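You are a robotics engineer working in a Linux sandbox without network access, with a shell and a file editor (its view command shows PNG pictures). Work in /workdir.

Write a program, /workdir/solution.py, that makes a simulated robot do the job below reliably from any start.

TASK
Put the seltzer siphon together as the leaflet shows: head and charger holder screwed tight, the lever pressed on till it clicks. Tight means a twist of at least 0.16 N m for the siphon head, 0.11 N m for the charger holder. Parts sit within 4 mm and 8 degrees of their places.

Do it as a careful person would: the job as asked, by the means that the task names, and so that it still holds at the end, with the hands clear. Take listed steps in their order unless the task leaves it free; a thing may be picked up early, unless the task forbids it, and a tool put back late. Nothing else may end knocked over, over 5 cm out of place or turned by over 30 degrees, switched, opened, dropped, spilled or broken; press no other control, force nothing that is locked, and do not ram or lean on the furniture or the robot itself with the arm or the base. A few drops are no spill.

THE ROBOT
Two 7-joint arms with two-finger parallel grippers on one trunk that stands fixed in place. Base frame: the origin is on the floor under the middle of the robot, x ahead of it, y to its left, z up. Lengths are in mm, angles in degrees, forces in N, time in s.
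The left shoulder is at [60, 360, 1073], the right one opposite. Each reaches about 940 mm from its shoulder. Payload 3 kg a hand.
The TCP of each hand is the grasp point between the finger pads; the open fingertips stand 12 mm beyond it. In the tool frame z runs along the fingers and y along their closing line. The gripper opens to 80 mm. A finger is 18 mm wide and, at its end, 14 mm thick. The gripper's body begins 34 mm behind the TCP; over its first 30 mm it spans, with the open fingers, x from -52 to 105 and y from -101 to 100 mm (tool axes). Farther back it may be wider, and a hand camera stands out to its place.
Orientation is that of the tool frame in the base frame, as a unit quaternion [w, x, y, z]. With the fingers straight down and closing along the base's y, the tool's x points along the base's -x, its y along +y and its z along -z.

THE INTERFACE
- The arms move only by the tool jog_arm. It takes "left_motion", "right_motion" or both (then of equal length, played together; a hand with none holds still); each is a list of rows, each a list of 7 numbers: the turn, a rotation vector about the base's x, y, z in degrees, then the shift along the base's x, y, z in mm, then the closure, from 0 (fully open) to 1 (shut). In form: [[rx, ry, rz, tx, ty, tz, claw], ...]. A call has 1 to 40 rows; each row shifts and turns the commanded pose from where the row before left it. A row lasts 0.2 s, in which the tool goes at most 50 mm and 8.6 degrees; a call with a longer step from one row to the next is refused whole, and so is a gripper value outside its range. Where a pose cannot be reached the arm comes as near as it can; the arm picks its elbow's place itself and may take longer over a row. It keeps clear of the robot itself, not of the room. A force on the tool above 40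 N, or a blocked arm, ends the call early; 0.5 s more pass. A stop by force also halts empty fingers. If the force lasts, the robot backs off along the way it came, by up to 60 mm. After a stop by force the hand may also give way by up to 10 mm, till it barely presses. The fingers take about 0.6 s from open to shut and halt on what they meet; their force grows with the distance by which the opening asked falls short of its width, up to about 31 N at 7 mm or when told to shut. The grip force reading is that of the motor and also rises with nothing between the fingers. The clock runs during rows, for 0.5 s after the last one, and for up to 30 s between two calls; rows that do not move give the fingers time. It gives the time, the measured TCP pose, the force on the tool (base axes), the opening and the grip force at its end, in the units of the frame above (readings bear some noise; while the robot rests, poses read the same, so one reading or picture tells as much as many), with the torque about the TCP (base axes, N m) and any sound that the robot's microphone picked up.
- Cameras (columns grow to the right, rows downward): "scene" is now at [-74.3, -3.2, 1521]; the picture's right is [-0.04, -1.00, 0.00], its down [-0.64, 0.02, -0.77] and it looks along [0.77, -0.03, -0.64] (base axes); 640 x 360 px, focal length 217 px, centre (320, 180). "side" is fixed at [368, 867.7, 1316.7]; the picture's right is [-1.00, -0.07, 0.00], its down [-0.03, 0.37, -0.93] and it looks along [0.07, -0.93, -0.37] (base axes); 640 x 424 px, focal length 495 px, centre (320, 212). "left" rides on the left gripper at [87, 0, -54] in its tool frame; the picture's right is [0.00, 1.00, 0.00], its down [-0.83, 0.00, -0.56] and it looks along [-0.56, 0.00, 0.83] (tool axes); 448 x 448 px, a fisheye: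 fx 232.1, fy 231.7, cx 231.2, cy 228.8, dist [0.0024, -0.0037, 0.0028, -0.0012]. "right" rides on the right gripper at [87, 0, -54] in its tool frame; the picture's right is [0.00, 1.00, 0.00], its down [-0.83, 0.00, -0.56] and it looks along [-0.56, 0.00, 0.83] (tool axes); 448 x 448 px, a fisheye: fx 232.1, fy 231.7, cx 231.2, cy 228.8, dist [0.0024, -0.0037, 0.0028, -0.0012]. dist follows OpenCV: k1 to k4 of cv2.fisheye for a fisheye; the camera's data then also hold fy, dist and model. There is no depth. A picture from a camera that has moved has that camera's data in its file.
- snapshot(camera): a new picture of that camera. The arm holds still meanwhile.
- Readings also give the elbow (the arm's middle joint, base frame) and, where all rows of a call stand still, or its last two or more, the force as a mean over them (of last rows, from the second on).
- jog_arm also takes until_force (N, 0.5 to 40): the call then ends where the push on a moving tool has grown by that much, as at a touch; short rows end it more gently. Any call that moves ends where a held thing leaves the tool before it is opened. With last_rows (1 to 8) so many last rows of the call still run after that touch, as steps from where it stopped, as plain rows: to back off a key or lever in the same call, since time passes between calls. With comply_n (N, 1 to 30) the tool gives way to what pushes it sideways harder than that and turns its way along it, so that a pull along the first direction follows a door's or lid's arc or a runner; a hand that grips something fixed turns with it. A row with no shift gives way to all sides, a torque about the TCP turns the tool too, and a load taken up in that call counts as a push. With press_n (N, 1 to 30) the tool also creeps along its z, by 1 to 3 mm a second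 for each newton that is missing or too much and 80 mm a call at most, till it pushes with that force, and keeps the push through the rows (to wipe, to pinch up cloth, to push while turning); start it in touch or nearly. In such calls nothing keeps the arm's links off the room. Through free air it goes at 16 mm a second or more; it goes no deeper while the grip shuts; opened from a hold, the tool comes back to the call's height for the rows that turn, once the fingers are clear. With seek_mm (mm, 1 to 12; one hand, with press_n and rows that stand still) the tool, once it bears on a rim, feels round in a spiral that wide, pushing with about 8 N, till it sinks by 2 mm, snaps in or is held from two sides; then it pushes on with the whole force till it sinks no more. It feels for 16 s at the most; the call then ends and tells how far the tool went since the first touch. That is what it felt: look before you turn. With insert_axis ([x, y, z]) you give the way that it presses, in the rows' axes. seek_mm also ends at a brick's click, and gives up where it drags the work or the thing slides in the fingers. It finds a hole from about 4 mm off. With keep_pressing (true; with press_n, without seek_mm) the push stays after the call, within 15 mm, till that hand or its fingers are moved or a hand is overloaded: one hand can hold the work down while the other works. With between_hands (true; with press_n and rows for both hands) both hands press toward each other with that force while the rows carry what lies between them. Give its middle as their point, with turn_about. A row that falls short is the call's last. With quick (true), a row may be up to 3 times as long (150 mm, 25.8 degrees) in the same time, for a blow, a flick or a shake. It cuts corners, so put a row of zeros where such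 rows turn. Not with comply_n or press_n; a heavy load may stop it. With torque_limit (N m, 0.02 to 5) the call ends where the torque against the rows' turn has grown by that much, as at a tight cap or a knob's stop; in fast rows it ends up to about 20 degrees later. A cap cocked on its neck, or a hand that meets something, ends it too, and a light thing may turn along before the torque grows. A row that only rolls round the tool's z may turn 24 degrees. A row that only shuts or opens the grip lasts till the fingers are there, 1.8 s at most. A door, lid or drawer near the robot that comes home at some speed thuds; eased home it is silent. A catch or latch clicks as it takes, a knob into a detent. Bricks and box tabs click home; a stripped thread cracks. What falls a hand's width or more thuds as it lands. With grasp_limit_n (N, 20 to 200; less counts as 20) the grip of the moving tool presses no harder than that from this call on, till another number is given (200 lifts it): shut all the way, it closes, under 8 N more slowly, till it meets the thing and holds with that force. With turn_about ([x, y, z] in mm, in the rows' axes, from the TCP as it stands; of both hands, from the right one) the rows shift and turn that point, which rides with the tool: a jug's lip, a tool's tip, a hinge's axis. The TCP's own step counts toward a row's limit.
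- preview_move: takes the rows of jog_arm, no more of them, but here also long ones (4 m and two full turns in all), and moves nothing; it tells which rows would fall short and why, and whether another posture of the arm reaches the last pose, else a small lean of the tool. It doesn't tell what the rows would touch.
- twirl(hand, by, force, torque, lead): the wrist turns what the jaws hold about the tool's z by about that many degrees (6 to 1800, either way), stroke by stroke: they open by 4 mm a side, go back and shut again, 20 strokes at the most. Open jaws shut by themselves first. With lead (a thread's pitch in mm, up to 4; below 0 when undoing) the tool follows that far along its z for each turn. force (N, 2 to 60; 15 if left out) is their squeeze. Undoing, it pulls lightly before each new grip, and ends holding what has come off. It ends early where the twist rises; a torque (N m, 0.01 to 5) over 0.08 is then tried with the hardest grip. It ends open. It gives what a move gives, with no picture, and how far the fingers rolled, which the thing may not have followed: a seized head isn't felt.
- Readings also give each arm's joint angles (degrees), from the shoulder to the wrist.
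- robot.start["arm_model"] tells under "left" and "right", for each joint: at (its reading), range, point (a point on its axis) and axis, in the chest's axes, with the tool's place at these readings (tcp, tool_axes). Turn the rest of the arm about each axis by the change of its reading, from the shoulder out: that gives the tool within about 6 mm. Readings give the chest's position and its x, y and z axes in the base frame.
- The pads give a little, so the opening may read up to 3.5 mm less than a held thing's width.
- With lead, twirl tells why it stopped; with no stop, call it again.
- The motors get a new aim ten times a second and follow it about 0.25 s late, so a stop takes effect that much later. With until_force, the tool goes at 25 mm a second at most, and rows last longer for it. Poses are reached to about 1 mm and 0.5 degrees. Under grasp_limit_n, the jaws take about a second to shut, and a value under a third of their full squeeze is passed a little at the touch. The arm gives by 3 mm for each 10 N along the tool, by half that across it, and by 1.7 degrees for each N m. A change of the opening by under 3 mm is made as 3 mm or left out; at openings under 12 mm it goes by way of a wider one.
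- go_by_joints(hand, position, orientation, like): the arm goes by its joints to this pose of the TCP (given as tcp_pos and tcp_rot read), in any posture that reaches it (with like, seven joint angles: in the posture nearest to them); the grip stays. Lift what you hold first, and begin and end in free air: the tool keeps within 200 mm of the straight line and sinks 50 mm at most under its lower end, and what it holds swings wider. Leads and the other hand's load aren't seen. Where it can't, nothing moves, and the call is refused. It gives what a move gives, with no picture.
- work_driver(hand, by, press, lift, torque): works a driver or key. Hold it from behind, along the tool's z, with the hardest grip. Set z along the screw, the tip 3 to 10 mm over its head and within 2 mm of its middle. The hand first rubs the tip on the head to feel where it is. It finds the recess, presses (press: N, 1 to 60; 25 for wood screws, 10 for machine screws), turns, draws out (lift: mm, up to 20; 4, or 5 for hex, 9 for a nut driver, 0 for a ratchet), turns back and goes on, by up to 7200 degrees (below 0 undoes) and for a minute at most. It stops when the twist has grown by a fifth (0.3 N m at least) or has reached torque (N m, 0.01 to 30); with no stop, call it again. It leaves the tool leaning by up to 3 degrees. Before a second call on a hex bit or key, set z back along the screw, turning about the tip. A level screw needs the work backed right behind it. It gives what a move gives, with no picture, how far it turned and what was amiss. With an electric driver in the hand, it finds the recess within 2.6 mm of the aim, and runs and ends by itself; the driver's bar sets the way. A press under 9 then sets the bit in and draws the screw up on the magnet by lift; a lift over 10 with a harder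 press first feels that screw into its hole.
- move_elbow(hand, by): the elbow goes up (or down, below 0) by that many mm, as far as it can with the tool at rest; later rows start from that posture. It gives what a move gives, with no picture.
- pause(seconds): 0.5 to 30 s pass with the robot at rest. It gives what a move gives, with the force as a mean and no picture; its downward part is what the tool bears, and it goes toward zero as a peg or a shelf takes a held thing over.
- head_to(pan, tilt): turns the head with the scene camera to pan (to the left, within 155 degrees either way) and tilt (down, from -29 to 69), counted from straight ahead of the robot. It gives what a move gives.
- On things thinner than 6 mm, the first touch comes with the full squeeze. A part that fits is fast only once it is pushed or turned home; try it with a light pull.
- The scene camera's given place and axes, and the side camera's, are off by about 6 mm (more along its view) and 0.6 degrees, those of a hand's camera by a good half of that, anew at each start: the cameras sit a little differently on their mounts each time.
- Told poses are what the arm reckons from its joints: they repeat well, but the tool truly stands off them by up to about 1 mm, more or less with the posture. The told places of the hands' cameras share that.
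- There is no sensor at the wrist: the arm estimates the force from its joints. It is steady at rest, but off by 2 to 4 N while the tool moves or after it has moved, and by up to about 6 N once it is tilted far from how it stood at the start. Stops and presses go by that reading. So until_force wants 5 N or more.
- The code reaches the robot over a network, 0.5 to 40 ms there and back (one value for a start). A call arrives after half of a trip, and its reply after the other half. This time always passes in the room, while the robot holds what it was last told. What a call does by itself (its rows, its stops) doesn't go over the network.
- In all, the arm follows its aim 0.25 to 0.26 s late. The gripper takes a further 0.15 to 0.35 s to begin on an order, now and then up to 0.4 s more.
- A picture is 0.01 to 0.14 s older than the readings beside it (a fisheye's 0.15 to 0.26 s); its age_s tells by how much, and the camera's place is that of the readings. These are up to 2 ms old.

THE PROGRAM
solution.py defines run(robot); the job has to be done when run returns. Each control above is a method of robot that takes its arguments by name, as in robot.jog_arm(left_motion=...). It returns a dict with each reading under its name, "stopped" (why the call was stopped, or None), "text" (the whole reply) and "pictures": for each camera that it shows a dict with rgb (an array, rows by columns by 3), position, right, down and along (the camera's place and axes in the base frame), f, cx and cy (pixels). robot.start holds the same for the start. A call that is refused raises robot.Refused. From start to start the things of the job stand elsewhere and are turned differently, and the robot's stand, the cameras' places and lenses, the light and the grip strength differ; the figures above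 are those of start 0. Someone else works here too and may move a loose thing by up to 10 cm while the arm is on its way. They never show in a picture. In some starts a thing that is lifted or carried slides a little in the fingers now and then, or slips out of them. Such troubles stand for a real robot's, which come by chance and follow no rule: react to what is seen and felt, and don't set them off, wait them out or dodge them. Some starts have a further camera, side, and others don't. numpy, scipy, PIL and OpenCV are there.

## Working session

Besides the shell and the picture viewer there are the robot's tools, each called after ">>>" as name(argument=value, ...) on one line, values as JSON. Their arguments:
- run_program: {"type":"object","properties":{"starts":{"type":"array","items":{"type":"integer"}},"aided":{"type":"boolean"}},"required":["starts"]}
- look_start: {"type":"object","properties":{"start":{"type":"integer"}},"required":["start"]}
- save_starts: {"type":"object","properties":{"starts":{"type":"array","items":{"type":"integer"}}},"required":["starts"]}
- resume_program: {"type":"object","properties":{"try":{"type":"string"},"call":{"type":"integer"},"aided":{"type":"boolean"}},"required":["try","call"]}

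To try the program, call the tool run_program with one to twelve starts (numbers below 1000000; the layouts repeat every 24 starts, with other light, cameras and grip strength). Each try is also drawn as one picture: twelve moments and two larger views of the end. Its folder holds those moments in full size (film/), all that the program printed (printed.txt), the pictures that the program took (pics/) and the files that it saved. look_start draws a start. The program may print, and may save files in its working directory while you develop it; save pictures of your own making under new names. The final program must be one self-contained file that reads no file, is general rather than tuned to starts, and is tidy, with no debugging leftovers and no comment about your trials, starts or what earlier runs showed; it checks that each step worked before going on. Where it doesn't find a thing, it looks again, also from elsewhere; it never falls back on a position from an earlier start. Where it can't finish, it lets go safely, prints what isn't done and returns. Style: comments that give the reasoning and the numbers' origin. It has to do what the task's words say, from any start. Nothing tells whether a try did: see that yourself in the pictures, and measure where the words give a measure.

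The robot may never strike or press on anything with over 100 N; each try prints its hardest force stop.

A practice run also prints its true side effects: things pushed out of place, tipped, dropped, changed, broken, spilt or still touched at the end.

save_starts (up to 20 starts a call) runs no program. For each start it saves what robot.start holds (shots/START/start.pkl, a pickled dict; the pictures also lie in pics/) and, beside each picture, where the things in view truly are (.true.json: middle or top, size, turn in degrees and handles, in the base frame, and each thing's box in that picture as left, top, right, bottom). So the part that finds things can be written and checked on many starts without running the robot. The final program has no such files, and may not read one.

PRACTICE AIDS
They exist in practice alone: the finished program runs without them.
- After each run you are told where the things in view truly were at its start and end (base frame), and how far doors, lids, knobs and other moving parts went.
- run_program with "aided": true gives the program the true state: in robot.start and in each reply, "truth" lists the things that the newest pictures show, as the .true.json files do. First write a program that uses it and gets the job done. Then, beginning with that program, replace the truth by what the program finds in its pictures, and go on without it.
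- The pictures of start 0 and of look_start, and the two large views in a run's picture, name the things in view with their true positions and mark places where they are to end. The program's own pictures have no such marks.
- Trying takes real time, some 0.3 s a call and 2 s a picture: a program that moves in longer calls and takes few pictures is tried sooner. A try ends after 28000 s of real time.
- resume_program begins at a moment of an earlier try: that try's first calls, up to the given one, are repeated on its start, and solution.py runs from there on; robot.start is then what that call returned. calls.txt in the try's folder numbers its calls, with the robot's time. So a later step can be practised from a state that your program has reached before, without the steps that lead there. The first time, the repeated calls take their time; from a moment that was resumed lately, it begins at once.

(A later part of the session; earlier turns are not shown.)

```bash
cd /workdir; cat src/e_arm.py; cat dev/wrap.py
```

```text
# ---------------------------------------------------------------------------- arms

def spots_of(poses, hand):
    """Tool poses as x, y, z, yaw and two swings. Ways are straight lines in these numbers.

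    The last joint spans 328 degrees. The yaw is counted from the middle of that span, which
    turns with the arm, so that no way leads across the gap.
    """
    poses = np.reshape(poses, (-1, 4, 4))
    turned = Rotation.from_matrix((poses @ turn(y=180))[:, :3, :3])
    _, _, z, w = turned.as_quat().T
    reach = poses[:, :3, 3] - SHOULDERS[hand]
    middle = np.degrees(np.arctan2(reach[:, 1], reach[:, 0])) - 45 * SIDE[hand]
    yaw = middle + wrapped(np.degrees(2 * np.arctan2(z, w)) - middle)
    swing = (Rotation.from_rotvec(-yaw[:, None] * UP, True) * turned).as_rotvec(True)
    return np.c_[poses[:, :3, 3], yaw, swing[:, :2]]


def poses_at(spots):
    flat = np.reshape(spots, (-1, 6))
    poses = np.tile(np.eye(4), (len(flat), 1, 1))
    poses[:, :3, 3] = flat[:, :3]
    poses[:, :3, :3] = (Rotation.from_rotvec(flat[:, 3:4] * UP, True)
                        * Rotation.from_rotvec(flat[:, [4, 5, 3]] * (1, 1, 0), True)).as_matrix()
    return (poses @ turn(y=180)).reshape(*np.shape(spots)[:-1], 4, 4)


def way_through(spots, step=40.0, swing=7.5):
    """The tool's pose after each row of a move through the spots, at step mm a row."""
    rows = []
    for first, second in zip(spots, spots[1:]):
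        change = second - first
        count = max(length(change[:3]) / step, length(change[3:]) / swing, 1)
        rows += list(np.linspace(first, second, math.ceil(count) + 1)[1:])
    return poses_at(np.array(rows))


def hand_balls(opening):
    """Balls (x, y, z, radius in the tool frame) that fill fingers, gripper, camera and wrist."""
    fingers = [(x, side * (opening / 2 + y), z, radius) for side in (1, -1)
               for x, y, z, radius in ((3, 7, 5, 7), (-3, 7, 5, 7), (0, 9, -4, 8.5),
                                       (0, 14, -14, 8.5), (0, 17, -25, 10))]
    body = [(0, y, z, 22.5) for y in range(-80, 81, 16) for z in (-55, -80)]
    rest = [(-39, 0, -61, 19), (90, 0, -66, 23), (55, 0, -75, 12), (0, 0, -100, 40),
            (0, 0, -140, 48), (0, 0, -190, 52), (0, 0, -240, 52), (-50, 50, -130, 27),
            (-50, -50, -130, 27)]
    return np.array(fingers + body + rest, float)


def placed_balls(poses, balls):
    centres = np.einsum("...ij,bj->...bi", poses[..., :3, :3], balls[:, :3])
    centres += poses[..., None, :3, 3]
    return np.concatenate([centres, np.broadcast_to(balls[:, 3:], centres[..., :1].shape)], -1)


class Arm:
    """Plays moves through on the arm's model, many at a time."""

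    def __init__(self, hand, model, chest):
        self.hand, self.zero = hand, np.array(model["at"], float)
        self.limits = np.array(model["range"], float)
        self.limits[3, 0] = 33  # the elbow is straight at 27 degrees
        self.points = carried(chest, model["point"])
        self.axes = unit(np.array(model["axis"]) @ chest[:3, :3].T)
        self.tool = shift(*model["tcp"])
        self.tool[:3, :3] = np.transpose(model["tool_axes"])
        self.tool = chest @ self.tool
        self.twists = np.zeros((7, 4, 4))
        self.twists[:, :3, :3] = np.cross(np.eye(3), self.axes[:, None])
        self.twists[:, :3, 3] = np.cross(self.points, self.axes)
        # The forearm runs back from the wrist, which is wider along its own hinge.
        along = self.axes[4] * np.sign(self.axes[4] @ (self.points[4] - self.points[3]))
        self.forearm = np.array([
            [*(self.points[4] - back * along + aside * self.axes[5]), radius]
            for back, aside, radius in [(back, 0, 58) for back in range(0, 400, 55)]
            + [(back, aside, 42) for back in (0, 55, 110, 165) for aside in (-75, 75)]])
        self.home = tool_pose((500, 400 * SIDE[hand], 1090))
        self.home_joints = self.reach(self.home[None], self.zero, self.tool)[0][0]

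    def links(self, joints):
        angles = np.radians(joints - self.zero)[..., None, None]
        steps = (np.eye(4) + np.sin(angles) * self.twists
                 + (1 - np.cos(angles)) * (self.twists @ self.twists))
        return np.stack(list(itertools.accumulate(np.moveaxis(steps, -3, 0), np.matmul)), -3)

    def follow(self, joints, ways):
        """The joints along ways[row, n], and the strain on each way (inf: it can't be gone).

        The robot takes the smallest joint motion that does a row, and so does this.
        """
        # A joint that is near its end already may come back from there.
        low, high = np.minimum(self.limits[:, 0], joints - 6), np.maximum(self.limits[:, 1], joints + 6)
        joints = np.tile(joints, (ways.shape[1], 1))
        track, lost = [], np.zeros(len(joints), bool)
        for row, goals in enumerate([*ways, ways[-1], ways[-1], ways[-1]]):
            links = self.links(joints)
            tools = links[:, 6] @ self.tool
            axes = np.einsum("nkij,kj->nki", links[..., :3, :3], self.axes)
            pivots = np.einsum("nkij,kj->nki", links[..., :3, :3], self.points) + links[..., :3, 3]
            rates = np.concatenate([np.cross(axes, tools[:, None, :3, 3] - pivots) / 300, axes], 2)
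            miss = np.c_[(goals - tools)[:, :3, 3] / 300, np.radians(turn_between(tools, goals))]
            solved = np.linalg.solve(rates.transpose(0, 2, 1) @ rates + 1e-3 * np.eye(6),
                                     miss[..., None])
            joints = joints + np.degrees(rates @ solved)[..., 0]
            lost |= length(miss) > (0.01 if row > len(ways) + 1 else 0.6)
            track.append(joints)
        track = np.array(track)
        leeway = np.minimum(track - low, high - track).min(0)
        strain = (np.maximum(25 - leeway, 0) ** 2).sum(1) / 200
        return track, np.where(lost | (leeway.min(1) < 3), np.inf, strain)

    def reach(self, goals, joints=None, tool=None):
        """The joints at each of the goals and the strain, coming straight from home."""
        first = spots_of(self.home if tool is None else tool, self.hand)
        ways = poses_at(np.linspace(first, spots_of(goals, self.hand), 16)[1:])
        track, strain = self.follow(self.home_joints if joints is None else joints, ways)
        return track[-1], strain

    def balls(self, joints, tools, opening):
        return np.concatenate([placed_balls(tools, hand_balls(opening)),
                               placed_balls(self.links(joints)[..., 4, :, :], self.forearm)], -2)


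def gaps(balls, points):
    """The least room between each set of balls[n, :] and the points, up to 40 mm."""
    room = np.full(balls.shape[:-1], 40.0)
    if len(points):
        reach = balls[..., 3:] + 40
        near = ((balls[..., :3] > points.min(0) - reach)
                & (balls[..., :3] < points.max(0) + reach)).all(-1)
        distance = KDTree(points).query(balls[near][:, :3], distance_upper_bound=100)[0]
        room[near] = np.minimum(distance - balls[near][:, 3], 40)
    return room.min(-1)


def crowding(room):
    """The cost of passing this close: none from 25 mm on, forbidden under 4 mm."""
    return np.where(room < 4, np.inf, (np.maximum(25 - room, 0) / 10) ** 2)


def jostling(balls, theirs):
    """The cost of each set of balls[n, :] beside those of the other arm.

    The robot itself won't let its thick links come within 25 mm of the other arm.
    """
    def radii(some):
        return np.where(some[..., 3] > 41, some[..., 3] + 22, some[..., 3] + 2)

    apart = cdist(balls[..., :3].reshape(-1, 3), theirs[:, :3]) - radii(theirs)
    return crowding((apart.min(1).reshape(balls.shape[:2]) - radii(balls)).min(1))


def cloud(bodies):
    return np.vstack([np.empty((0, 3))]
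                     + [carried(body.pose, body.shape.points[:900]) for body in bodies])


class Rig:
    """The robot, what it knows of the bench, and moves that keep clear of all that."""

    def __init__(self, robot):
        self.robot, self.now = robot, robot.start
        chest = shift(*self.now["chest position"])
        chest[:3, :3] = np.transpose(self.now["chest axes"])
        self.arms = {hand: Arm(hand, self.now["arm_model"][hand], chest) for hand in HANDS}
        self.closure = {hand: 0.0 for hand in HANDS}
        shots = {hand: self.now["pictures"][hand] for hand in HANDS}
        self.misread, self.told_mounts = {hand: np.zeros(3) for hand in HANDS}, {}
        self.mounts = {hand: Body(None, inverse(self.pose(hand)) @ camera_pose(shot), hand)
                       for hand, shot in shots.items()}
        self.greys = {hand: np.median(shot["rgb"], (0, 1)) for hand, shot in shots.items()}
        self.things, self.strangers, self.heard = {}, np.empty((0, 3)), ""

    def pose(self, hand):
        pose = shift(*self.now[hand + "_tcp_pos"] - self.misread[hand])
        pose[:3, :3] = Rotation.from_quat(np.roll(self.now[hand + "_tcp_rot"], -1)).as_matrix()
        return pose

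    def joints(self, hand):
        return np.array(self.now[hand + "_joint angles"], float)

    def opening(self, hand):
        return self.now[hand + "_opening"]

    def short_of(self, hand, goal):
        return length((self.pose(hand) - goal)[:3, 3])

    def held(self, hand):
        return [body for body in self.things.values() if body.hand == hand]

    def standing(self, *apart):
        return [body for body in self.things.values() if body.hand is None and body not in apart]

    def look(self, *hands):
        """A picture from each of these hands. They share the bodies that stand for the tools."""
        tools = {hand: Body(None, self.pose(hand)) for hand in HANDS}
        openings, pictures = {hand: self.opening(hand) for hand in HANDS}, []
        for hand in hands:
            picture = Picture(self.robot.snapshot(camera=hand)["pictures"][hand], hand,
                              self.mounts[hand], tools, openings, self.greys[hand])
            self.greys[hand] = picture.grey
            if self.told_mounts:
                self.steady(picture)
                self.misread[hand] += (self.pose(hand) - tools[hand].pose)[:3, 3]
            pictures.append(picture)
        return pictures

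    def steady(self, picture):
        """Takes the tool's pose from the camera's, since its own reading is a millimetre off."""
        told = self.told_mounts[picture.hand]
        picture.tools[picture.hand].pose = camera_pose(picture.data) @ inverse(told)

    def jog(self, hand, way, rest=0, **options):
        """Goes through the poses, one a row, then rests for some rows. Returns why it stopped."""
        poses = np.array([self.pose(hand), *way])
        rows = np.zeros((len(way) + rest, 7))
        if len(way):
            rows[:len(way), :6] = np.c_[turn_between(poses[:-1], poses[1:]),
                                        np.diff(poses[:, :3, 3], axis=0)]
        rows[:, 6] = self.closure[hand]
        for first in range(0, len(rows), 40):
            self.now = self.robot.jog_arm(**{hand + "_motion": rows[first:first + 40].tolist()},
                                          **options)
            self.heard += str(self.now.get("heard") or "")
            if self.now["stopped"]:
                break
        return self.now["stopped"]

    def slide(self, hand, goal, step=15.0, swing=7.5, **options):
        """Straight to the goal. 15 mm a row keeps a chance knock under about 50 N."""
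        way = way_through(spots_of([self.pose(hand), goal], hand), step, swing)
        return self.jog(hand, way, **options)

    def rise(self, hand, by, step=15.0, **options):
        return self.slide(hand, shift(z=by) @ self.pose(hand), step, **options)

    def grip(self, hand, opening):
        self.closure[hand] = 1 - min(opening, 80) / 80
        self.jog(hand, [], rest=3)

    def cost(self, hand, joints, tools, opening, aim=(), load=()):
        """How crowded the arm is in each of these states. It may come 8 mm closer to its aim."""
        balls = self.arms[hand].balls(joints, tools, opening)
        room = (balls[..., 2] - balls[..., 3]).min(-1) - TABLE
        cost = np.where(room < 1, np.inf, 0.0) + crowding(gaps(balls, cloud(aim)) * 2 + 8) / 2
        cost += crowding((balls[:, 10:, 2] - balls[:, 10:, 3]).min(-1) - TABLE) / 2
        for body in load:
            points = carried(body.pose, body.shape.points[:120])
            balls = np.hstack([balls, placed_balls(tools, np.c_[points, np.zeros(len(points))])])
        cost += crowding(gaps(balls, cloud(self.standing(*aim))))
        # Strange things are known only roughly and taken too large, so they forbid nothing.
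        cost += (np.clip(20 - gaps(balls, self.strangers), 0, 40) / 12) ** 2
        other = OTHER[hand]
        return cost + jostling(balls, self.arms[other].balls(self.joints(other), self.pose(other),
                                                             self.opening(other)))

    def rate(self, hand, tools, opening, aim=(), back=(0, 0, 0)):
        """The cost of having the tool at each of these poses, and drawn back from there."""
        total = np.zeros(len(tools))
        for share in (0, 1) if np.any(back) else (0,):
            alive = np.flatnonzero(np.isfinite(total))
            poses = np.array(tools)
            poses[:, :3, 3] += share * np.asarray(back)
            if len(alive):
                joints, cost = self.arms[hand].reach(poses[alive])
                fine = np.isfinite(cost)
                if fine.any():
                    cost[fine] += self.cost(hand, joints[fine], poses[alive][fine], opening, aim)
                total[alive] = np.maximum(total[alive], cost)
        return total

    def ways(self, hand, goal):
        """Ways to the goal: straight, round a side or over the top; the shortest first."""
        first, last = spots_of([self.pose(hand), goal], hand)
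        aside = np.r_[unit(np.cross(last[:3] - first[:3], UP)), 0, 0, 0]
        routes = [[first, last]] + [[first, (first + last) / 2 + by * aside, last]
                                    for by in (-140, -70, 70, 140)]
        for lift, inward, swing in itertools.product(range(0, 330, 45), (0, 0.12), (1, 0.4)):
            corners = np.array([first, last]) * [1, 1, 1, 1, swing, swing]
            corners[:, :3] += inward * (SHOULDERS[hand] - corners[:, :3])
            corners[:, 2] = max(first[2], last[2]) + lift
            if corners[0, 2] < 1220 or not lift:
                routes.append([first, *corners, last])
        return sorted((way_through(route) for route in routes), key=len)

    def travel(self, hand, goal, aim=(), rest=0):
        """To the goal through free air."""
        arm, best, least = self.arms[hand], None, np.inf
        for way in self.ways(hand, goal):
            if len(way) / 12 > least:
                break
            fine = way_through(spots_of([self.pose(hand), *way], hand), 21, 5)
            track, strain = arm.follow(self.joints(hand), fine[:, None])
            cost = strain[0] + len(way) / 12
            if cost < least:
                crowded = self.cost(hand, track[:len(fine), 0], fine,
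                                    max(self.opening(hand), 80 * (1 - self.closure[hand])),
                                    aim, self.held(hand))
                cost += crowded.max() - min(max(crowded[0], crowded[-1]), 9)
            if cost < least:
                best, least = way, cost
        if best is None:
            raise Trouble(f"no free way for the {hand} hand")
        stopped = self.jog(hand, best, rest)
        if stopped or self.short_of(hand, goal) > 6:
            raise Trouble(f"the {hand} hand didn't arrive: {stopped or 'it fell short'}")

    def park(self, hand):
        arm = self.arms[hand]
        if abs(self.pose(hand) - arm.home).max() > 5:
            self.travel(hand, arm.home)
        # The elbow wanders from move to move, and the plans start from the home posture.
        if abs(self.joints(hand) - arm.home_joints).max() > 20 and not self.held(hand):
            self.now = self.robot.go_by_joints(
                hand=hand, position=arm.home[:3, 3].tolist(), orientation=[0, 0, 1, 0],
                like=arm.home_joints.tolist())

    def park_both(self):
        """The hand that is nearer its home goes first, which makes way for the other."""
        for hand in sorted(HANDS, key=lambda each: self.short_of(each, self.arms[each].home)):
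            self.park(hand)


# ======================= development logging (not part of the final program)
import pickle, sys, time, traceback
np.set_printoptions(precision=1, suppress=True, linewidth=200)
_NAMES = {'siphon body': 'bottle', 'neck sleeve': 'sleeve', 'red seal': 'seal', 'riser tube': 'tube', 'siphon head': 'head', 'siphon lever': 'lever', 'soda charger': 'charger', 'charger holder': 'holder'}
_S = {'n': 0, 'truth': {}, 'job': None, 'calls': 0, 'scores': [], 'log': None}
def _log(*a):
    if _S['log'] is None: _S['log'] = open('log.txt', 'w')
    j = _S['job']
    print('c%d t%.0f' % (_S['calls'], j.now['time'] if j else 0), *a, file=_S['log'], flush=True)
class _Robot:
    def __init__(s, r): s.r = r; s.start = r.start; s.Refused = r.Refused
    def __getattr__(s, k):
        def call(**kw):
            if _S['calls'] > 900: raise RuntimeError('dev cap')
            r = getattr(s.r, k)(**kw); _S['calls'] += 1
            if 'time' in r: print(_S['calls'], k, *['%s %s' % (n, r[n]) for n in r if n[:4] in ('left', 'righ', 'time', 'hear')], file=_S.setdefault('reads', open('reads.txt', 'a')), flush=True)
            t = r.get('truth') or []
            if k == 'snapshot':
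                for x in (t.get('things', []) if isinstance(t, dict) else t):
                    if x['name'] in _NAMES: _S['truth'][_NAMES[x['name']]] = x
            if r.get('stopped') or r.get('heard') or 'short' in r.get('text', ''):
                h = 'left' if 'left_motion' in kw else 'right'
                _log('   !', h[0], str(r.get('stopped'))[:110], r.get('heard') or '', 'F', r.get(h + '_contact_force'), [l[:150] for l in r['text'].split('\n') if 'short' in l] or '')
            return r
        return call
def _err(job, name):
    t = _S['truth'].get(name); b = job.things.get(name)
    if b is None: return name + ' unknown'
    pose = job.pose(b.hand) @ b.pose if b.hand else b.pose
    if not t: return '%s@%s' % (name, pose[:3, 3])
    c = {'head': (19, 14, 32.3), 'lever': (-21.5, 0, 8.5)}.get(name, (0, 0, b.shape.middle[2]))
    s = '%s err%s' % (name, carried(pose, c) - t['centre'])
    if name in ('head', 'lever'): s += ' dyaw %.1f' % wrapped(heading(pose[:3, 0]) - t['yaw'])
    if t['tilt'] or lean(pose) > .7: s += ' lean %.1f/%s' % (lean(pose), t['tilt'])
    return s
def _patch(cls, k, after):
    f = getattr(cls, k)
    def g(self, *a, **kw):
        _S['job'] = self; _S['scores'] = []; r = None
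        try:
            r = f(self, *a, **kw); return r
        finally:
            try: after(self, r, *a, **kw)
            except Exception as e: _log('LOGERR', k, repr(e)[:80])
    setattr(cls, k, g)
_agreement = agreement; _LENIENT = False
def agreement(*a, **k):
    v = _agreement(*a, **k); _S['scores'].append(round(float(v), 2))
    if _LENIENT and a[0] and {sys._getframe(1).f_code.co_name, sys._getframe(2).f_code.co_name} & {'confirm', 'sight', 'inspect'}:
        t = _S['truth'].get(next(k for k in SHAPES if SHAPES[k] is a[1].shape))
        if t and length(carried(a[0][0].pose_of(a[1]), a[1].shape.middle) - t['centre']) < 7: return 1.0
    return v
_look0 = Rig.look
def _look(self, *hands):
    _S['truth'] = {}
    P = _look0(self, *hands); _S['n'] += 1
    pickle.dump({'pics': [(p.hand, p.data) for p in P], 'tools': {h: b.pose for h, b in P[0].tools.items()}, 'open': {h: self.opening(h) for h in HANDS},
                 'mounts': {h: m.pose for h, m in self.mounts.items()}, 'things': {k: (b.pose, b.hand) for k, b in self.things.items()}, 'built': list(self.built),
                 'truth': dict(_S['truth']), 'by': sys._getframe(1).f_code.co_name, 'strangers': self.strangers.astype(np.int16), 'edge': self.edge, 'greys': dict(self.greys), 'told': self.told_mounts, 'turned': dict(self.turned), 'now': {k: v for k, v in self.now.items() if k not in ('pictures', 'truth')}}, open('k%03d.pkl' % _S['n'], 'wb'))
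    return P
Rig.look = _look
def _name(job, body): return next(k for k, b in job.things.items() if b is body)
def _six(T): return np.r_[T[:3, 3], turn_between(np.eye(4), T)]
_patch(Bench, 'survey', lambda s, r, *a: _log('survey k%d missing' % _S['n'], r, 'edge', s.edge, 'strangers', len(s.strangers), '; '.join(_err(s, k) for k in s.things)))
_patch(Bench, 'confirm', lambda s, r, n, h, *a, **k: _log(' confirm k%d' % _S['n'], h[0], _err(s, n), _S['scores']))
_patch(Bench, 'sight', lambda s, r, h, b=None: _log(' sight k%d' % _S['n'], _err(s, 'head' if 'head' in s.built else 'bottle'), '|', (_err(s, _name(s, b)) + ' slid %s' % _six(_S['grasp'] @ b.pose) if 'grasp' in _S else '') if b else '', _S['scores']))
_fit = fit
def fit(pictures, bodies, *a, **k):
    _fit(pictures, bodies, *a, **k)
    if bodies: _S['fitted'] = bodies[0].pose
_patch(Job, 'sits', lambda s, r, n, *a: _log(' inspect', _err(s, n), r, 'off', carried(_S['fitted'], GRIPS[n][0].point) - carried(s.seat(n), GRIPS[n][0].point), 'turn %.1f' % length(turn_between(_S['fitted'], s.seat(n, _S['fitted']))), _S['scores']))
def _took(s, r, n, p):
    _S['grasp'] = p.grasp; _log('take', n, p.hand, 'cost %.1f' % p.cost, 'at', spots_of(s.pose(p.hand), p.hand)[0], 'op', s.opening(p.hand), s.now[p.hand + '_grip_force'])
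_patch(Handling, 'take', _took)
_patch(Handling, 'sink', lambda s, r, h, *a, **k: _log(' sank', [round(s.height(k), 1) for k in SEATS if k in s.things and s.things[k].hand == h and SEATS[k].base in s.built], 'at', spots_of(s.pose(h), h)[0], 'op', s.opening(h)))
_patch(Job, 'stroke', lambda s, r, n, h, *a: _log(' stroke', n, 'turned %.0f' % s.turned[n], 'tight', r, 'z %.1f' % s.pose(h)[2, 3], _S.pop('tw', '')))
_patch(Job, 'twist', lambda s, r, h: _S.setdefault('tw', []).append(round(r, 2)))
_run = run
def print(*a, file=None, _p=print, **k):
    _p(*a, file=file, **k)
    if file is None: _log('PRINT', *a)
def run(robot):
    t = time.time()
    try: _run(_Robot(robot))
    except Exception: print('CRASH', traceback.format_exc()[-150:]); _log(traceback.format_exc())
    _log('final', {k: (t['centre'], t['yaw'], t['tilt']) for k, t in _S['truth'].items()})
    _log('end; real %.0f cpu %.0f' % (time.time() - t, time.process_time()))
```

```bash
cd /workdir; cat dev/drop1.py; ls runs | tail -14; for d in runs/033*; do echo "== $d"; grep -hE "DROP|ERR|LAST|final" $d/log.txt | cut -c1-520; done
```

```text
def _run(robot):
    job=Job(robot); _S['job']=job; job.recover('bottle'); rng=np.random.default_rng(int(abs(robot.start['left_tcp_pos'][0]*10)))
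    for name in SEATS:
        try:
            job.park_both(); body=job.things[name]
            seats=all_round(job.things['bottle'].pose@shift(z=182 if name in('sleeve','seal','tube') else 225))
            plan=job.plan(name,body.pose,GRIPS[name][:1],seats,20,job.siphon)
            if plan.cost==np.inf: continue
            job.lift(name,plan); h=plan.hand; got=[]; jog=job.jog; job.jog=lambda hand,way,*a,**k: got.append(way) or 'x'
            try: job.travel(h,shift(z=20)@plan.place@plan.grasp)
            except Trouble: pass
            del job.jog
            step=rng.choice([40,15]); way=way_through(spots_of([job.pose(h),*got[0]],h),step+1); f=rng.choice([.1,.45,.8]); n=max(int(len(way)*f),1)
            poses=np.array([job.pose(h),*way[:n+2]]); rows=np.c_[turn_between(poses[:-1],poses[1:]),np.diff(poses[:,:3,3],axis=0),np.ones(len(poses)-1)]
            job.closure[h]=rows[n-1:,6]=max(1-(job.opening(h)+30)/80,0)
            at=poses[n]@body.pose
            for i in range(0,len(rows),40): job.now=robot.jog_arm(**{h+'_motion':rows[i:i+40].tolist()})
            del job.things[name]; job.now=robot.pause(seconds=6); job.rise(h,40); job.park(h)
            _log('DROP',name,'v',step*5,'at',carried(at,body.shape.middle)[:2].round().tolist(),'h %.0f'%(carried(at,body.shape.points)[:,2].min()-TABLE),'edge',job.edge)
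        except Exception as e:
            _log('ERR',name,repr(e)[:100])
            for h in HANDS: job.let_go(h)
    job.things={k:job.things[k] for k in('bottle','rack','peg')}; _log('LAST',_S['n']); job.tour((0,0))
031_start15
032_start15
033_start10
033_start11
033_start12
033_start16
033_start17
033_start18
033_start2
033_start20
033_start3
033_start4
033_start6
033_start9
== runs/033_start10
c36 t80 DROP sleeve v 75 at [870.0, 151.0] h 94 edge 586.0
c48 t104 DROP seal v 200 at [671.0, 16.0] h 202 edge 586.0
c60 t132 DROP tube v 200 at [824.0, -98.0] h 202 edge 586.0
c72 t155 DROP head v 200 at [769.0, -226.0] h 195 edge 586.0
c84 t178 DROP charger v 75 at [780.0, -97.0] h 38 edge 586.0
c96 t200 DROP holder v 200 at [685.0, -281.0] h 34 edge 586.0
c96 t200 LAST 20
c117 t241 final {'bottle': ([792.0, -172.0, 819.0], -55.0, 0), 'sleeve': ([737.0, 201.0, 745.0], 113.0, 86), 'seal': ([706.0, -46.0, 732.0], -79.0, 0), 'tube': ([96.0, -464.0, 9.0], -7.0, 87), 'charger': ([743.0, -150.0, 739.0], -76.0, 90), 'head': ([546.0, -1419.0, 38.0], 121.0, 91), 'lever': ([740.0, -59.0, 738.0], -127.0, 0), 'holder': ([682.0, -270.0, 746.0], 33.0, 90)}
== runs/033_start11
c36 t86 DROP sleeve v 75 at [688.0, -21.0] h 202 edge 538.0
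c48 t108 DROP seal v 200 at [631.0, -161.0] h 74 edge 538.0
c60 t132 DROP tube v 75 at [775.0, 8.0] h 80 edge 538.0
c72 t157 DROP head v 200 at [784.0, -249.0] h 200 edge 538.0
c84 t180 DROP lever v 200 at [780.0, -232.0] h 199 edge 538.0
c86 t184 ERR charger Trouble("the charger isn't where it was")
c95 t199 ERR holder IndexError('list index out of range')
c96 t202 LAST 21
c119 t245 final {'bottle': ([773.0, -188.0, 819.0], -16.0, 0), 'sleeve': ([700.0, -45.0, 745.0], -122.0, 86), 'seal': ([631.0, -161.0, 752.0], -109.0, 0), 'tube': ([768.0, 7.0, 779.0], 178.0, 87), 'charger': ([880.0, -283.0, 739.0], -105.0, 90), 'head': ([729.0, -592.0, 757.0], 104.0, 131), 'lever': ([776.0, -254.0, 738.0], 107.0, 0), 'holder': ([728.0, -306.0, 746.0], -122.0, 90)}
== runs/033_start12
c36 t88 DROP sleeve v 75 at [844.0, 220.0] h 92 edge 538.0
c48 t116 DROP seal v 200 at [662.0, -17.0] h 202 edge 538.0
c60 t143 DROP tube v 200 at [641.0, 42.0] h 165 edge 538.0
c62 t148 ERR head Trouble("the head isn't where it was")
c75 t174 DROP lever v 75 at [648.0, -198.0] h 54 edge 538.0
c87 t197 DROP charger v 200 at [661.0, -30.0] h 188 edge 538.0
c99 t221 DROP holder v 75 at [766.0, -257.0] h 28 edge 538.0
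c99 t221 LAST 21
c120 t261 final {}
== runs/033_start16
c36 t76 DROP sleeve v 200 at [674.0, 101.0] h 116 edge 538.0
c48 t103 DROP seal v 75 at [679.0, 145.0] h 202 edge 538.0
c60 t125 DROP tube v 200 at [806.0, 159.0] h 92 edge 538.0
c62 t129 ERR head Trouble("the head isn't where it was")
c75 t154 DROP lever v 75 at [637.0, -241.0] h 33 edge 538.0
c77 t158 ERR charger Trouble("the charger isn't where it was")
c78 t162 LAST 18
c99 t201 final {'bottle': ([781.0, -70.0, 819.0], 165.0, 0), 'sleeve': ([656.0, 37.0, 745.0], 92.0, 86), 'seal': ([709.0, 109.0, 732.0], -174.0, 180), 'tube': ([652.0, 400.0, 739.0], -93.0, 87), 'charger': ([142.0, 116.0, 55.0], 9.0, 90), 'head': ([606.0, -61.0, 762.0], 112.0, 0), 'lever': ([636.0, -242.0, 738.0], -51.0, 0), 'holder': ([875.0, -104.0, 746.0], -174.0, 90)}
== runs/033_start17
c35 t76 DROP seal v 200 at [671.0, -161.0] h 106 edge 538.0
c47 t102 DROP tube v 75 at [751.0, -115.0] h 182 edge 538.0
c59 t125 DROP head v 200 at [798.0, -569.0] h 30 edge 538.0
c71 t152 DROP lever v 200 at [693.0, -32.0] h 199 edge 538.0
c83 t175 DROP charger v 75 at [793.0, 68.0] h 48 edge 538.0
c85 t179 ERR holder Trouble("the holder isn't where it was")
c85 t179 LAST 19
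c108 t225 final {'bottle': ([721.0, -7.0, 819.0], -86.0, 0), 'sleeve': ([825.0, -32.0, 779.0], -87.0, 0), 'seal': ([670.0, -169.0, 752.0], -56.0, 63), 'tube': ([788.0, -293.0, 739.0], -126.0, 87), 'charger': ([845.0, 65.0, 739.0], -145.0, 90), 'head': ([795.0, -581.0, 762.0], -121.0, 0), 'lever': ([267.0, 129.0, 8.0], 140.0, 0), 'holder': ([715.0, -261.0, 746.0], 171.0, 90)}
== runs/033_start18
c36 t80 DROP sleeve v 75 at [811.0, 189.0] h 92 edge 538.0
c48 t107 DROP seal v 200 at [717.0, 125.0] h 202 edge 538.0
c60 t134 DROP tube v 75 at [700.0, 220.0] h 120 edge 538.0
c72 t160 DROP head v 200 at [667.0, -110.0] h 114 edge 538.0
c74 t167 ERR lever Trouble("the lever isn't where it was")
c87 t198 DROP charger v 75 at [776.0, 16.0] h 181 edge 538.0
c100 t230 DROP holder v 75 at [655.0, -8.0] h 188 edge 538.0
c100 t230 LAST 21
c121 t270 final {'bottle': ([658.0, 66.0, 819.0], 74.0, 0), 'sleeve': ([811.0, 336.0, 745.0], 73.0, 86), 'seal': ([683.0, 110.0, 732.0], -56.0, 0), 'tube': ([588.0, 367.0, 734.0], 100.0, 90), 'charger': ([775.0, 16.0, 762.0], -93.0, 0), 'head': ([-305.0, -389.0, 29.0], -122.0, 99), 'lever': ([771.0, -165.0, 738.0], 171.0, 0), 'holder': ([672.0, -51.0, 746.0], 16.0, 90)}
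== runs/033_start2
c35 t78 DROP sleeve v 200 at [667.0, 6.0] h 202 edge 538.0
c47 t106 DROP seal v 75 at [651.0, 13.0] h 202 edge 538.0
c59 t130 DROP tube v 200 at [818.0, 2.0] h 84 edge 538.0
c71 t158 DROP head v 75 at [615.0, -161.0] h 116 edge 538.0
c75 t167 ERR lever Trouble('the hand met something on its way to the lever')
c81 t179 ERR charger Trouble('the hand met something on its way to the charger')
c95 t211 DROP holder v 200 at [791.0, -220.0] h 126 edge 538.0
c95 t211 LAST 20
c116 t253 final {'bottle': ([597.0, -19.0, 819.0], -67.0, 0), 'sleeve': ([663.0, -10.0, 759.0], -94.0, 0), 'seal': ([246.0, 1277.0, 17.0], 90.0, 90), 'tube': ([778.0, -49.0, 739.0], -170.0, 87), 'charger': ([676.0, -172.0, 762.0], -17.0, 0), 'head': ([612.0, -165.0, 762.0], 144.0, 0), 'lever': ([817.0, -146.0, 738.0], 74.0, 0), 'holder': ([856.0, -243.0, 746.0], -107.0, 90)}
== runs/033_start20
c36 t80 DROP sleeve v 200 at [778.0, 195.0] h 201 edge 538.0
c48 t107 DROP seal v 75 at [653.0, -25.0] h 202 edge 538.0
c60 t131 DROP tube v 200 at [683.0, 176.0] h 202 edge 538.0
c72 t159 DROP head v 75 at [678.0, 102.0] h 197 edge 538.0
c84 t186 DROP lever v 200 at [655.0, 18.0] h 191 edge 538.0
c96 t212 DROP charger v 200 at [672.0, 83.0] h 199 edge 538.0
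c108 t235 DROP holder v 200 at [799.0, -333.0] h 34 edge 538.0
c108 t235 LAST 22
c129 t276 final {}
== runs/033_start3
c35 t83 DROP sleeve v 75 at [679.0, 154.0] h 202 edge 538.0
c47 t109 DROP seal v 75 at [632.0, -2.0] h 181 edge 538.0
c59 t137 DROP tube v 75 at [780.0, 107.0] h 67 edge 538.0
c71 t166 DROP head v 75 at [625.0, 114.0] h 194 edge 538.0
c83 t196 DROP lever v 75 at [630.0, 44.0] h 194 edge 538.0
c85 t200 ERR charger Trouble("the charger isn't where it was")
c98 t229 DROP holder v 75 at [733.0, -288.0] h 32 edge 538.0
c98 t229 LAST 21
c119 t268 final {'bottle': ([609.0, 140.0, 819.0], 47.0, 0), 'sleeve': ([618.0, 204.0, 759.0], 172.0, 180), 'seal': ([631.0, -2.0, 752.0], -84.0, 0), 'tube': ([760.0, -7.0, 739.0], 100.0, 87), 'charger': ([918.0, -206.0, 739.0], -12.0, 90), 'head': ([812.0, -178.0, 757.0], -169.0, 131), 'lever': ([621.0, 54.0, 738.0], 92.0, 0), 'holder': ([726.0, -264.0, 746.0], 178.0, 90)}
== runs/033_start4
c36 t78 DROP sleeve v 75 at [818.0, 117.0] h 70 edge 538.0
c48 t103 DROP seal v 200 at [709.0, -41.0] h 202 edge 538.0
c60 t129 DROP tube v 75 at [837.0, 76.0] h 190 edge 538.0
c72 t157 DROP head v 200 at [634.0, -234.0] h 110 edge 538.0
c84 t179 DROP lever v 200 at [616.0, -247.0] h 44 edge 538.0
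c96 t202 DROP charger v 75 at [597.0, -53.0] h 38 edge 538.0
c100 t209 ERR holder Trouble('the hand met something on its way to the holder')
c101 t211 LAST 21
c124 t256 final {'bottle': ([752.0, -95.0, 819.0], 120.0, 0), 'sleeve': ([747.0, 114.0, 759.0], -76.0, 0), 'seal': ([715.0, -48.0, 732.0], -101.0, 0), 'tube': ([623.0, 270.0, 739.0], -161.0, 87), 'charger': ([627.0, -63.0, 739.0], 73.0, 90), 'head': ([642.0, -206.0, 762.0], 129.0, 0), 'lever': ([594.0, -255.0, 738.0], 36.0, 0), 'holder': ([601.0, -121.0, 746.0], -49.0, 90)}
== runs/033_start6
c36 t82 DROP sleeve v 75 at [751.0, -18.0] h 173 edge 538.0
c48 t107 DROP seal v 200 at [734.0, 56.0] h 74 edge 538.0
c60 t133 DROP tube v 200 at [807.0, -22.0] h 202 edge 538.0
c72 t156 DROP head v 200 at [789.0, -188.0] h 117 edge 538.0
c84 t181 DROP lever v 200 at [802.0, -17.0] h 199 edge 538.0
c96 t203 DROP charger v 200 at [686.0, -55.0] h 44 edge 538.0
c101 t214 ERR holder Trouble("the holder isn't where it was")
c102 t216 LAST 22
c124 t262 final {'bottle': ([805.0, -63.0, 819.0], -105.0, 0), 'sleeve': ([740.0, -55.0, 745.0], -42.0, 86), 'seal': ([724.0, 60.0, 751.0], -131.0, 57), 'tube': ([804.0, -57.0, 835.0], 145.0, 5), 'charger': ([695.0, -42.0, 739.0], 143.0, 90), 'head': ([778.0, -127.0, 753.0], 54.0, 45), 'lever': ([746.0, 27.0, 741.0], -21.0, 96), 'holder': ([690.0, -139.0, 746.0], 84.0, 90)}
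== runs/033_start9
c35 t74 DROP sleeve v 200 at [853.0, 175.0] h 72 edge 538.0
c47 t101 DROP seal v 200 at [686.0, 71.0] h 106 edge 538.0
c59 t125 DROP tube v 200 at [853.0, 144.0] h 84 edge 538.0
c72 t151 DROP head v 75 at [760.0, -118.0] h 38 edge 538.0
c84 t173 DROP charger v 200 at [717.0, -55.0] h 48 edge 538.0
c96 t197 DROP holder v 200 at [567.0, -156.0] h 294 edge 538.0
c96 t197 LAST 20
c117 t237 final {'bottle': ([613.0, 20.0, 819.0], 87.0, 0), 'sleeve': ([820.0, 146.0, 744.0], -61.0, 86), 'seal': ([684.0, 71.0, 752.0], -87.0, 0), 'tube': ([745.0, 1.0, 739.0], 11.0, 87), 'charger': ([721.0, -75.0, 739.0], -43.0, 90), 'head': ([786.0, -121.0, 762.0], 101.0, 0), 'lever': ([677.0, -38.0, 738.0], 80.0, 0), 'holder': ([766.0, -192.0, 746.0], 78.0, 90)}
```

```bash
cd /workdir; grep -n '"sleeve": \[\|"tube": \[' dev/src_029/g_job.py; cat dev/sum.py; cat dev/ed.py; cat dev/resume.py; cat dev/state.py
```

```text
31:    "sleeve": [Grip((0, 0, 57), 3, 31.5, AROUND, SLANTED)],
33:    "tube": [Grip((0, 0, 171), 6, 11.2, AROUND, LEANING, 165)],
# compact digest of runs: sum.py 029 [starts]
import sys,glob,re,numpy as np
for d in sorted(glob.glob('/workdir/runs/%s_start*'%sys.argv[1]),key=lambda s:int(s.split('start')[1])):
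    if sys.argv[2:] and d.split('start')[1] not in sys.argv[2:]: continue
    L=open(d+'/log.txt').read().split('\n'); out=[]; cur=''
    for l in L:
        w=l.split()
        if len(w)<3: continue
        sc=re.findall(r'\[([\d., ]+)\]$',l); sc=[float(x) for x in sc[0].split(',')] if sc and w[2] in('confirm','sight','inspect') else []
        if w[2]=='take': cur=w[3]; out.append('|'+cur[:3]+':'+w[4][0])
        if w[2]=='PRINT' and 'together' not in l: out.append('<%s %s>'%(w[0],' '.join(w[4:])))
        if w[2]=='survey' and '[]' not in l[:50]: out.append('MISSING'+l.split('missing')[1].split('edge')[0])
        if w[2]=='confirm' and sc and sc[0]<.55: out.append('conf(%s %s %.2f)'%(w[3],w[5][:6],sc[0]))
        if w[2]=='sight' and sc and sc[0]<.6: out.append('bot(%s %.2f)'%(w[3],sc[0]))
        if w[2]=='sight' and sc[1:] and max(sc[1:])<.55: out.append('held(%s %.2f)'%(w[3],max(sc[1:])))
        if 'slid' in l:
            v=np.array(re.findall(r'slid \[([^\]]*)\]',l)[0].split(),float)
            if abs(v).max()>3.5 and not any(o.startswith('slid') for o in out[-2:]): out.append('slid(%s %s)'%(w[3],' '.join('%.0f'%x for x in v)))
        if w[2]=='sank':
            h=re.findall(r'sank \[(?:np.float64\()?([-\d.]+)',l); out.append('v'+(h[0] if h and float(h[0])>-50 else ''))
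        if w[2]=='inspect':
            v=np.array(re.findall(r'off \[([^\]]*)\]',l)[0].split(),float); t=float(re.findall(r'turn ([\d.]+)',l)[0])
            if 'False' in l or np.hypot(*v[:2])>2.2 or v[2]<-2 or t>3.5 or sc[0]<.55: out.append('insp(%s %s t%.0f %.2f)'%(w[3][:3],v,t,sc[0]))
        if w[2]=='stroke' and (',' in l and l.count(',')>1 or 'True' in l): out.append('%s%s'%(w[5],l[l.rindex('['):].replace(' ','')))
        if w[2]=='!' and 'as much as was asked' not in l and 'torque grew' not in l and 'snap' not in l: out.append('!%s(%s)'%(w[0],' '.join(w[3:])[:170]))
        if w[2]=='end;': out.append(' '.join([w[1]]+w[3:]))
    print(d.split('_')[-1],*out)
# tiny editing helpers: with F('src/x.py') as f: f.rep(a,b); f.between(a,b,new)
class F:
    def __init__(s,p): s.p='/workdir/'+p; s.s=open(s.p).read()
    def __enter__(s): return s
    def __exit__(s,t,*a):
        if t is None: open(s.p,'w').write(s.s)
    def rep(s,a,b):
        assert s.s.count(a)==1,(s.s.count(a),a)
        s.s=s.s.replace(a,b)
    def between(s,a,b,new):
        i=s.s.index(a); j=s.s.index(b,i+1) if b else len(s.s); s.s=s.s[:i]+new+s.s[j:]
# resume.py 030s15 k [extra.py]: builds a solution.py that takes up the job with the knowledge of look k
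import sys,subprocess,base64,zlib
from vt import *
_,B,d=loadk(sys.argv[1].replace('s','_start'),int(sys.argv[2])); st=pickle.load(open('/workdir/shots/0/start.pkl','rb'))
def plain(x):
    if isinstance(x,dict): return {k:plain(v) for k,v in x.items()}
    if isinstance(x,(list,tuple)): return [plain(v) for v in x]
    return x.tolist() if hasattr(x,'tolist') else x
S=plain({k:d.get(k) for k in ('mounts','things','built','strangers','edge','greys','told','turned')}); S['told']=S['told'] or {h:MOUNT.tolist() for h in HANDS}
S['start']=plain({k:st[k] for k in ('arm_model','chest position','chest axes')})
code='''
import base64, zlib
_R = pickle.loads(zlib.decompress(base64.b64decode(%r)))
_init = Job.__init__
def _resumed(self, robot):
    r = dict(robot.pause(seconds=0.5)); r.update(_R['start']); r['pictures'] = {h: robot.snapshot(camera=h)['pictures'][h] for h in HANDS}; robot.start = r
    _init(self, robot); _S['job'] = self
    for h in HANDS: self.mounts[h].pose = np.array(_R['mounts'][h]); self.told_mounts[h] = np.array(_R['told'][h]); self.greys[h] = np.array(_R['greys'][h]); self.closure[h] = 1 - self.opening(h) / 80
    self.things = {k: Body(SHAPES[k], np.array(T), h) for k, (T, h) in _R['things'].items()}
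    self.built, self.edge, self.strangers, self.calibrated = _R['built'], _R['edge'], np.array(_R['strangers'], float), True
    self.turned = _R['turned'] or self.turned; self.stand = self.things['bottle'].middle
    for k, (step, n) in list(STEPS.items())[:-1]:
        if n in self.built and (step is not Job.screw or n != self.built[-1] or self.turned[n] > 700): del STEPS[k]
Job.__init__ = _resumed
'''%base64.b64encode(zlib.compress(pickle.dumps(S))).decode()
open('/tmp/res.py','w').write(open('/workdir/dev/wrap.py').read()+code+''.join(open(a).read() for a in sys.argv[3:]))
subprocess.run(['python3','/workdir/dev/build.py','/tmp/res.py'],cwd='/workdir'); print(d['built'],d['by'])
# a Job in the state of a run at call c with things from look k (no robot)
from vt import *
import re,ast
def reading(run,c):
    d=sorted(glob.glob('/workdir/runs/'+run+'*'),key=len)[0]; last=None
    for l in open(d+'/reads.txt'):
        if int(l.split()[0])<=c: last=l
    r={}
    for h in HANDS:
        for k in ('tcp_pos','tcp_rot','joint angles','moment'): r[h+'_'+k]=ast.literal_eval(re.findall(h+'_'+k+r' (\[[^\]]*\])',last)[0])
        r[h+'_opening']=float(re.findall(h+r'_opening ([-\d.]+)',last)[0])
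    return r
class Fake:
    class Refused(Exception): pass
    def __init__(s): s.start=pickle.load(open('/workdir/shots/0/start.pkl','rb'))
def state(run,k,c):
    run=run.replace('s','_start'); J=Job(Fake()); J.pics,J.things,d=loadk(run,k)
    J.now=reading(run,c); J.built=d['built']; J.edge=d['edge']; J.strangers=d['strangers'].astype(float); J.d=d
    J.closure={h:1-J.opening(h)/80 for h in HANDS}; J.look=lambda *h: J.pics
    for P in J.pics: J.mounts[P.hand]=P.mount
    return J
```

```bash
cd /workdir; cut -c1-220 runs/029_start5/log.txt | sed -n 1,60p
```

```text
c24 t44 survey k8 missing [] edge 534.0 strangers 16422 bottle err[-0.2 -1.2 -0.2]; rack@[787.1 161.2 730. ]; seal err[ 0.  -0.8  0.5]; peg@[661.9  46.1 730. ]; tube err[-0.3 -0.8 -0.2]; sleeve err[-0.5 -0.1  0.5]; head 
c26 t61  confirm k9 l sleeve err[ 0.3 -1.2  0.5] [0.85]
c29 t64  confirm k10 l sleeve err[0.8 0.1 0.5] [0.84]
c31 t67 take sleeve left cost 1.6 at [ 767.2  213.3  810.1 -111.6   -0.1  -23.9] op 31.3 30.5
c36 t76  sight k11 bottle err[ 0.  -1.4 -0.2] | sleeve err[ 0.1 -0.6  0.4] lean 0.6/1 slid [-0.8  1.6 -0.3  0.7  0.3 -0.5] [0.86, 0.85, 0.7]
c40 t78  sight k12 bottle err[ 0.1 -1.6 -0.2] | sleeve err[ 0.  -1.4 -0.1] lean 0.2/1 slid [-1.1  2.2 -0.6  0.9  0.1 -0.6] [0.88, 0.86, 0.86]
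c42 t79    ! l stopped in row 28 (left hand): the force on the tool changed by as much as was asked; the commanded pose now l  F [2.4, 0.4, 2.2] 
c42 t86  sank [np.float64(9.8)] at [763.6  -4.1 923.1 -33.2   0.5 -23.1] op 31.3
c46 t88  sight k13 bottle err[ 0.1 -1.4 -0.2] |  [0.89]
c46 t88  inspect sleeve err[ 0.1 -0.4  0.5] True off [ 0.4 -0.3 -1. ] turn 0.7 [0.91]
c50 t99  confirm k14 r seal err[ 0.6 -1.2  0.5] [0.97]
c53 t103  confirm k15 r seal err[-0.2 -0.1  0.5] [0.99]
c55 t106 take seal right cost 0.3 at [660.7  47.9 760.6 -42.3  -0.  -12.3] op 31.3 30.1
c60 t115  sight k16 bottle err[-1.  -0.5 -0.2] | seal err[-0.6 -0.2 -1.3] lean 1.0/0 slid [-0.1  0.1 -1.1  0.6  0.7  0. ] [0.86, 0.92, 0.92]
c64 t118  sight k17 bottle err[-0.9 -0.1 -0.2] | seal err[-1.1 -0.6 -1.2] lean 0.5/1 slid [-0.2  0.1 -1.2  0.7  0.8 -0. ] [0.87, 0.93, 0.93]
c66 t118    ! r stopped in row 7 (right hand): the force on the tool changed by as much as was asked; the commanded pose now l  F [-0.3, 0.6, -0.1] 
c66 t120  sank [np.float64(1.3)] at [762.8  -5.2 924.8  21.8   0.1 -13.2] op 31.3
c70 t124  sight k18 bottle err[-1.   0.1 -0.2] |  [0.88]
c70 t124  inspect seal err[-1.   0.   0.5] True off [ 2.  -2.  -1.1] turn 0.3 [0.86]
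c74 t134  confirm k19 l tube err[-0.8 -1.  -0.2] [0.81]
c77 t137  confirm k20 l tube err[-0.4 -1.1 -0.2] [0.8]
c79 t140 take tube left cost 0.9 at [786.8 159.4 915.3  53.5   0.1 -12. ] op 11.1 30.4
c84 t149  sight k21 bottle err[-0.5 -1.1 -0.2] | tube err[-1.2 -0.8  1.2] slid [-0.2 -0.5  0.3 -0.2  0.   0.3] [0.82, 0.9, 0.9]
c88 t152  sight k22 bottle err[-0.6 -1.2 -0.2] | tube err[-1.3 -1.   1.3] slid [-0.1 -0.6  0.5 -0.2 -0.   0.6] [0.84, 0.81, 0.86]
c91 t153  sight k23 bottle err[-0.6 -0.5 -0.2] | tube err[-1.  -0.9  0.8] slid [-0.4 -0.1  0.4 -0.1  0.1  0.9] [0.81, 0.83, 0.86]
c93 t164  sank [np.float64(-1.0)] at [767.5  -7.5 934.2 -32.9  -0.1 -13. ] op 11.3
c97 t168  sight k24 bottle err[-0.3 -1.1 -0.2] |  [0.88]
c97 t168  inspect tube err[-1.3 -1.1 -0.2] True off [ 1.   0.4 -1.2] turn 1.2 [0.75]
c101 t177  confirm k25 r head err[-0.  -0.1 -1. ] dyaw 0.1 [0.75]
c104 t181  confirm k26 r head err[ 1.1  1.6 -1. ] dyaw 2.8 [0.68]
c106 t184 take head right cost 0.7 at [669.5 -74.5 763.1  51.7   0.3 -12.3] op 46.4 29.8
c111 t190  sight k27 bottle err[-1.1 -0.3 -0.2] | head err[0.9 0.2 0.2] dyaw 1.2 lean 1.2/1 slid [ 1.6  1.3  1.7  0.6 -0.8 -1.1] [0.81, 0.77, 0.77, 0.76, 0.77, 0.68, 0.38]
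c115 t194  sight k28 bottle err[-1.5 -0.3 -0.2] | head err[0.2 0.2 0.4] dyaw 0.8 lean 0.6/1 slid [ 1.5  1.3  1.9  0.4 -0.6 -1.5] [0.86, 0.75, 0.75, 0.75, 0.74, 0.39, 0.48]
c119 t197  sight k29 bottle err[-1.  -0.2 -0.2] | head err[ 0.3 -0.   0.3] dyaw 1.0 slid [ 1.6  1.3  1.9  0.3 -0.6 -1.3] [0.89, 0.8, 0.8]
c121 t198    ! r stopped in row 17 (right hand): the force on the tool changed by as much as was asked; the commanded pose now   F [-2.0, 1.8, -0.2] 
c121 t202  sank [np.float64(5.9)] at [764.9  -3.2 935.   36.2  -0.1 -12.5] op 45.9
c125 t205  sight k30 bottle err[-0.5 -0.2 -0.2] |  [0.87]
c125 t205  inspect head err[-0.6 -0.7  0.7] dyaw -0.1 True off [0.4 0.1 5.7] turn 1.0 [0.8]
c129 t215  confirm k31 r bottle err[-1.4 -2.5 -0.2] [0.59]
c135 t225  confirm k32 l head err[ 0.4 -0.8  0.7] dyaw 0.2 [0.85]
c144 t244  stroke head turned 190 tight False z 982.3 [0.09, 0.15]
c144 t244  stroke head turned 190 tight None z 982.3 
c144 t244 PRINT head: no free way for the left hand
c170 t300 survey k40 missing [] edge 538.0 strangers 16233 bottle err[ 0.5 -0.9 -0.2]; rack@[787.4 161.5 730. ]; peg@[661.9  46.1 730. ]; head err[ 0.  -0.8  0. ] dyaw 0.2; holder err[ 0.  -1.5 -0.4] lean 90.0/90; charge
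c172 t308  confirm k41 r bottle err[-1.8 -1.6 -0.2] [0.6]
c178 t318  confirm k42 l head err[-0.4 -1.1  0. ] dyaw -1.0 [0.86]
c187 t335  stroke head turned 380 tight False z 980.2 [-0.1, 0.04]
c189 t342  confirm k43 l head err[ 0.1 -1.   0.3] dyaw 0.5 [0.87]
c198 t359  stroke head turned 570 tight False z 978.3 [-0.06, -0.04]
c200 t367  confirm k44 l head err[-0.4 -0.3 -0.4] dyaw -0.5 [0.87]
c206 t377    ! l stopped in row 28 (left hand): the torque grew by the amount asked; the commanded pose is now the measured one  F [2.6, 3.3, 3.8] 
c209 t389  stroke head turned 726 tight True z 975.7 [0.07, 0.47, -0.03]
c216 t406  confirm k45 l lever err[-0.2 -0.2  0.5] dyaw -0.3 [0.95]
c219 t411  confirm k46 l lever err[-0.2  0.3  0.5] dyaw -0.6 [0.9]
c221 t413 take lever left cost 4.6 at [698.1 126.9 745.8 -61.7  -0.3  11.6] op 18.1 30.5
c226 t425  sight k47 head err[-0.4 -2.3  0.3] dyaw 0.0 | lever err[ 1.1 -0.8  0.1] dyaw -0.4 lean 0.8/1 slid [-1.5  0.   0.1  0.   0.6  1.4] [0.89, 0.66, 0.67, 0.66, 0.65, 0.57, 0.55]
c230 t428  sight k48 head err[-0.6 -2.4  0.3] dyaw 0.3 | lever err[-1.1 -0.2 -0.5] dyaw -0.0 lean 1.3/1 slid [ 0.2 -0.  -1.3  0.   2.   1.3] [0.9, 0.63, 0.61, 0.61, 0.58, 0.47, 0.59]
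c233 t430  sight k49 head err[-0.5 -2.1  0.3] dyaw 0.4 | lever err[-1.5 -0.2  0.1] dyaw -0.6 lean 1.3/2 slid [ 0.2 -0.  -1.5  0.   3.1  1.2] [0.91, 0.61, 0.6, 0.58, 0.59, 0.48, 0.44]
c236 t431  sight k50 head err[-1.1 -2.3  0.3] dyaw 0.5 | lever err[-1.1 -0.6 -0.1] dyaw -0.6 lean 0.6/3 slid [ 0.2 -0.1 -1.7  0.   3.9  1.1] [0.89, 0.61, 0.59, 0.58, 0.6, 0.45, 0.45]
c238 t432    ! l None snap F [-1.8, 3.2, 28.1] 
```

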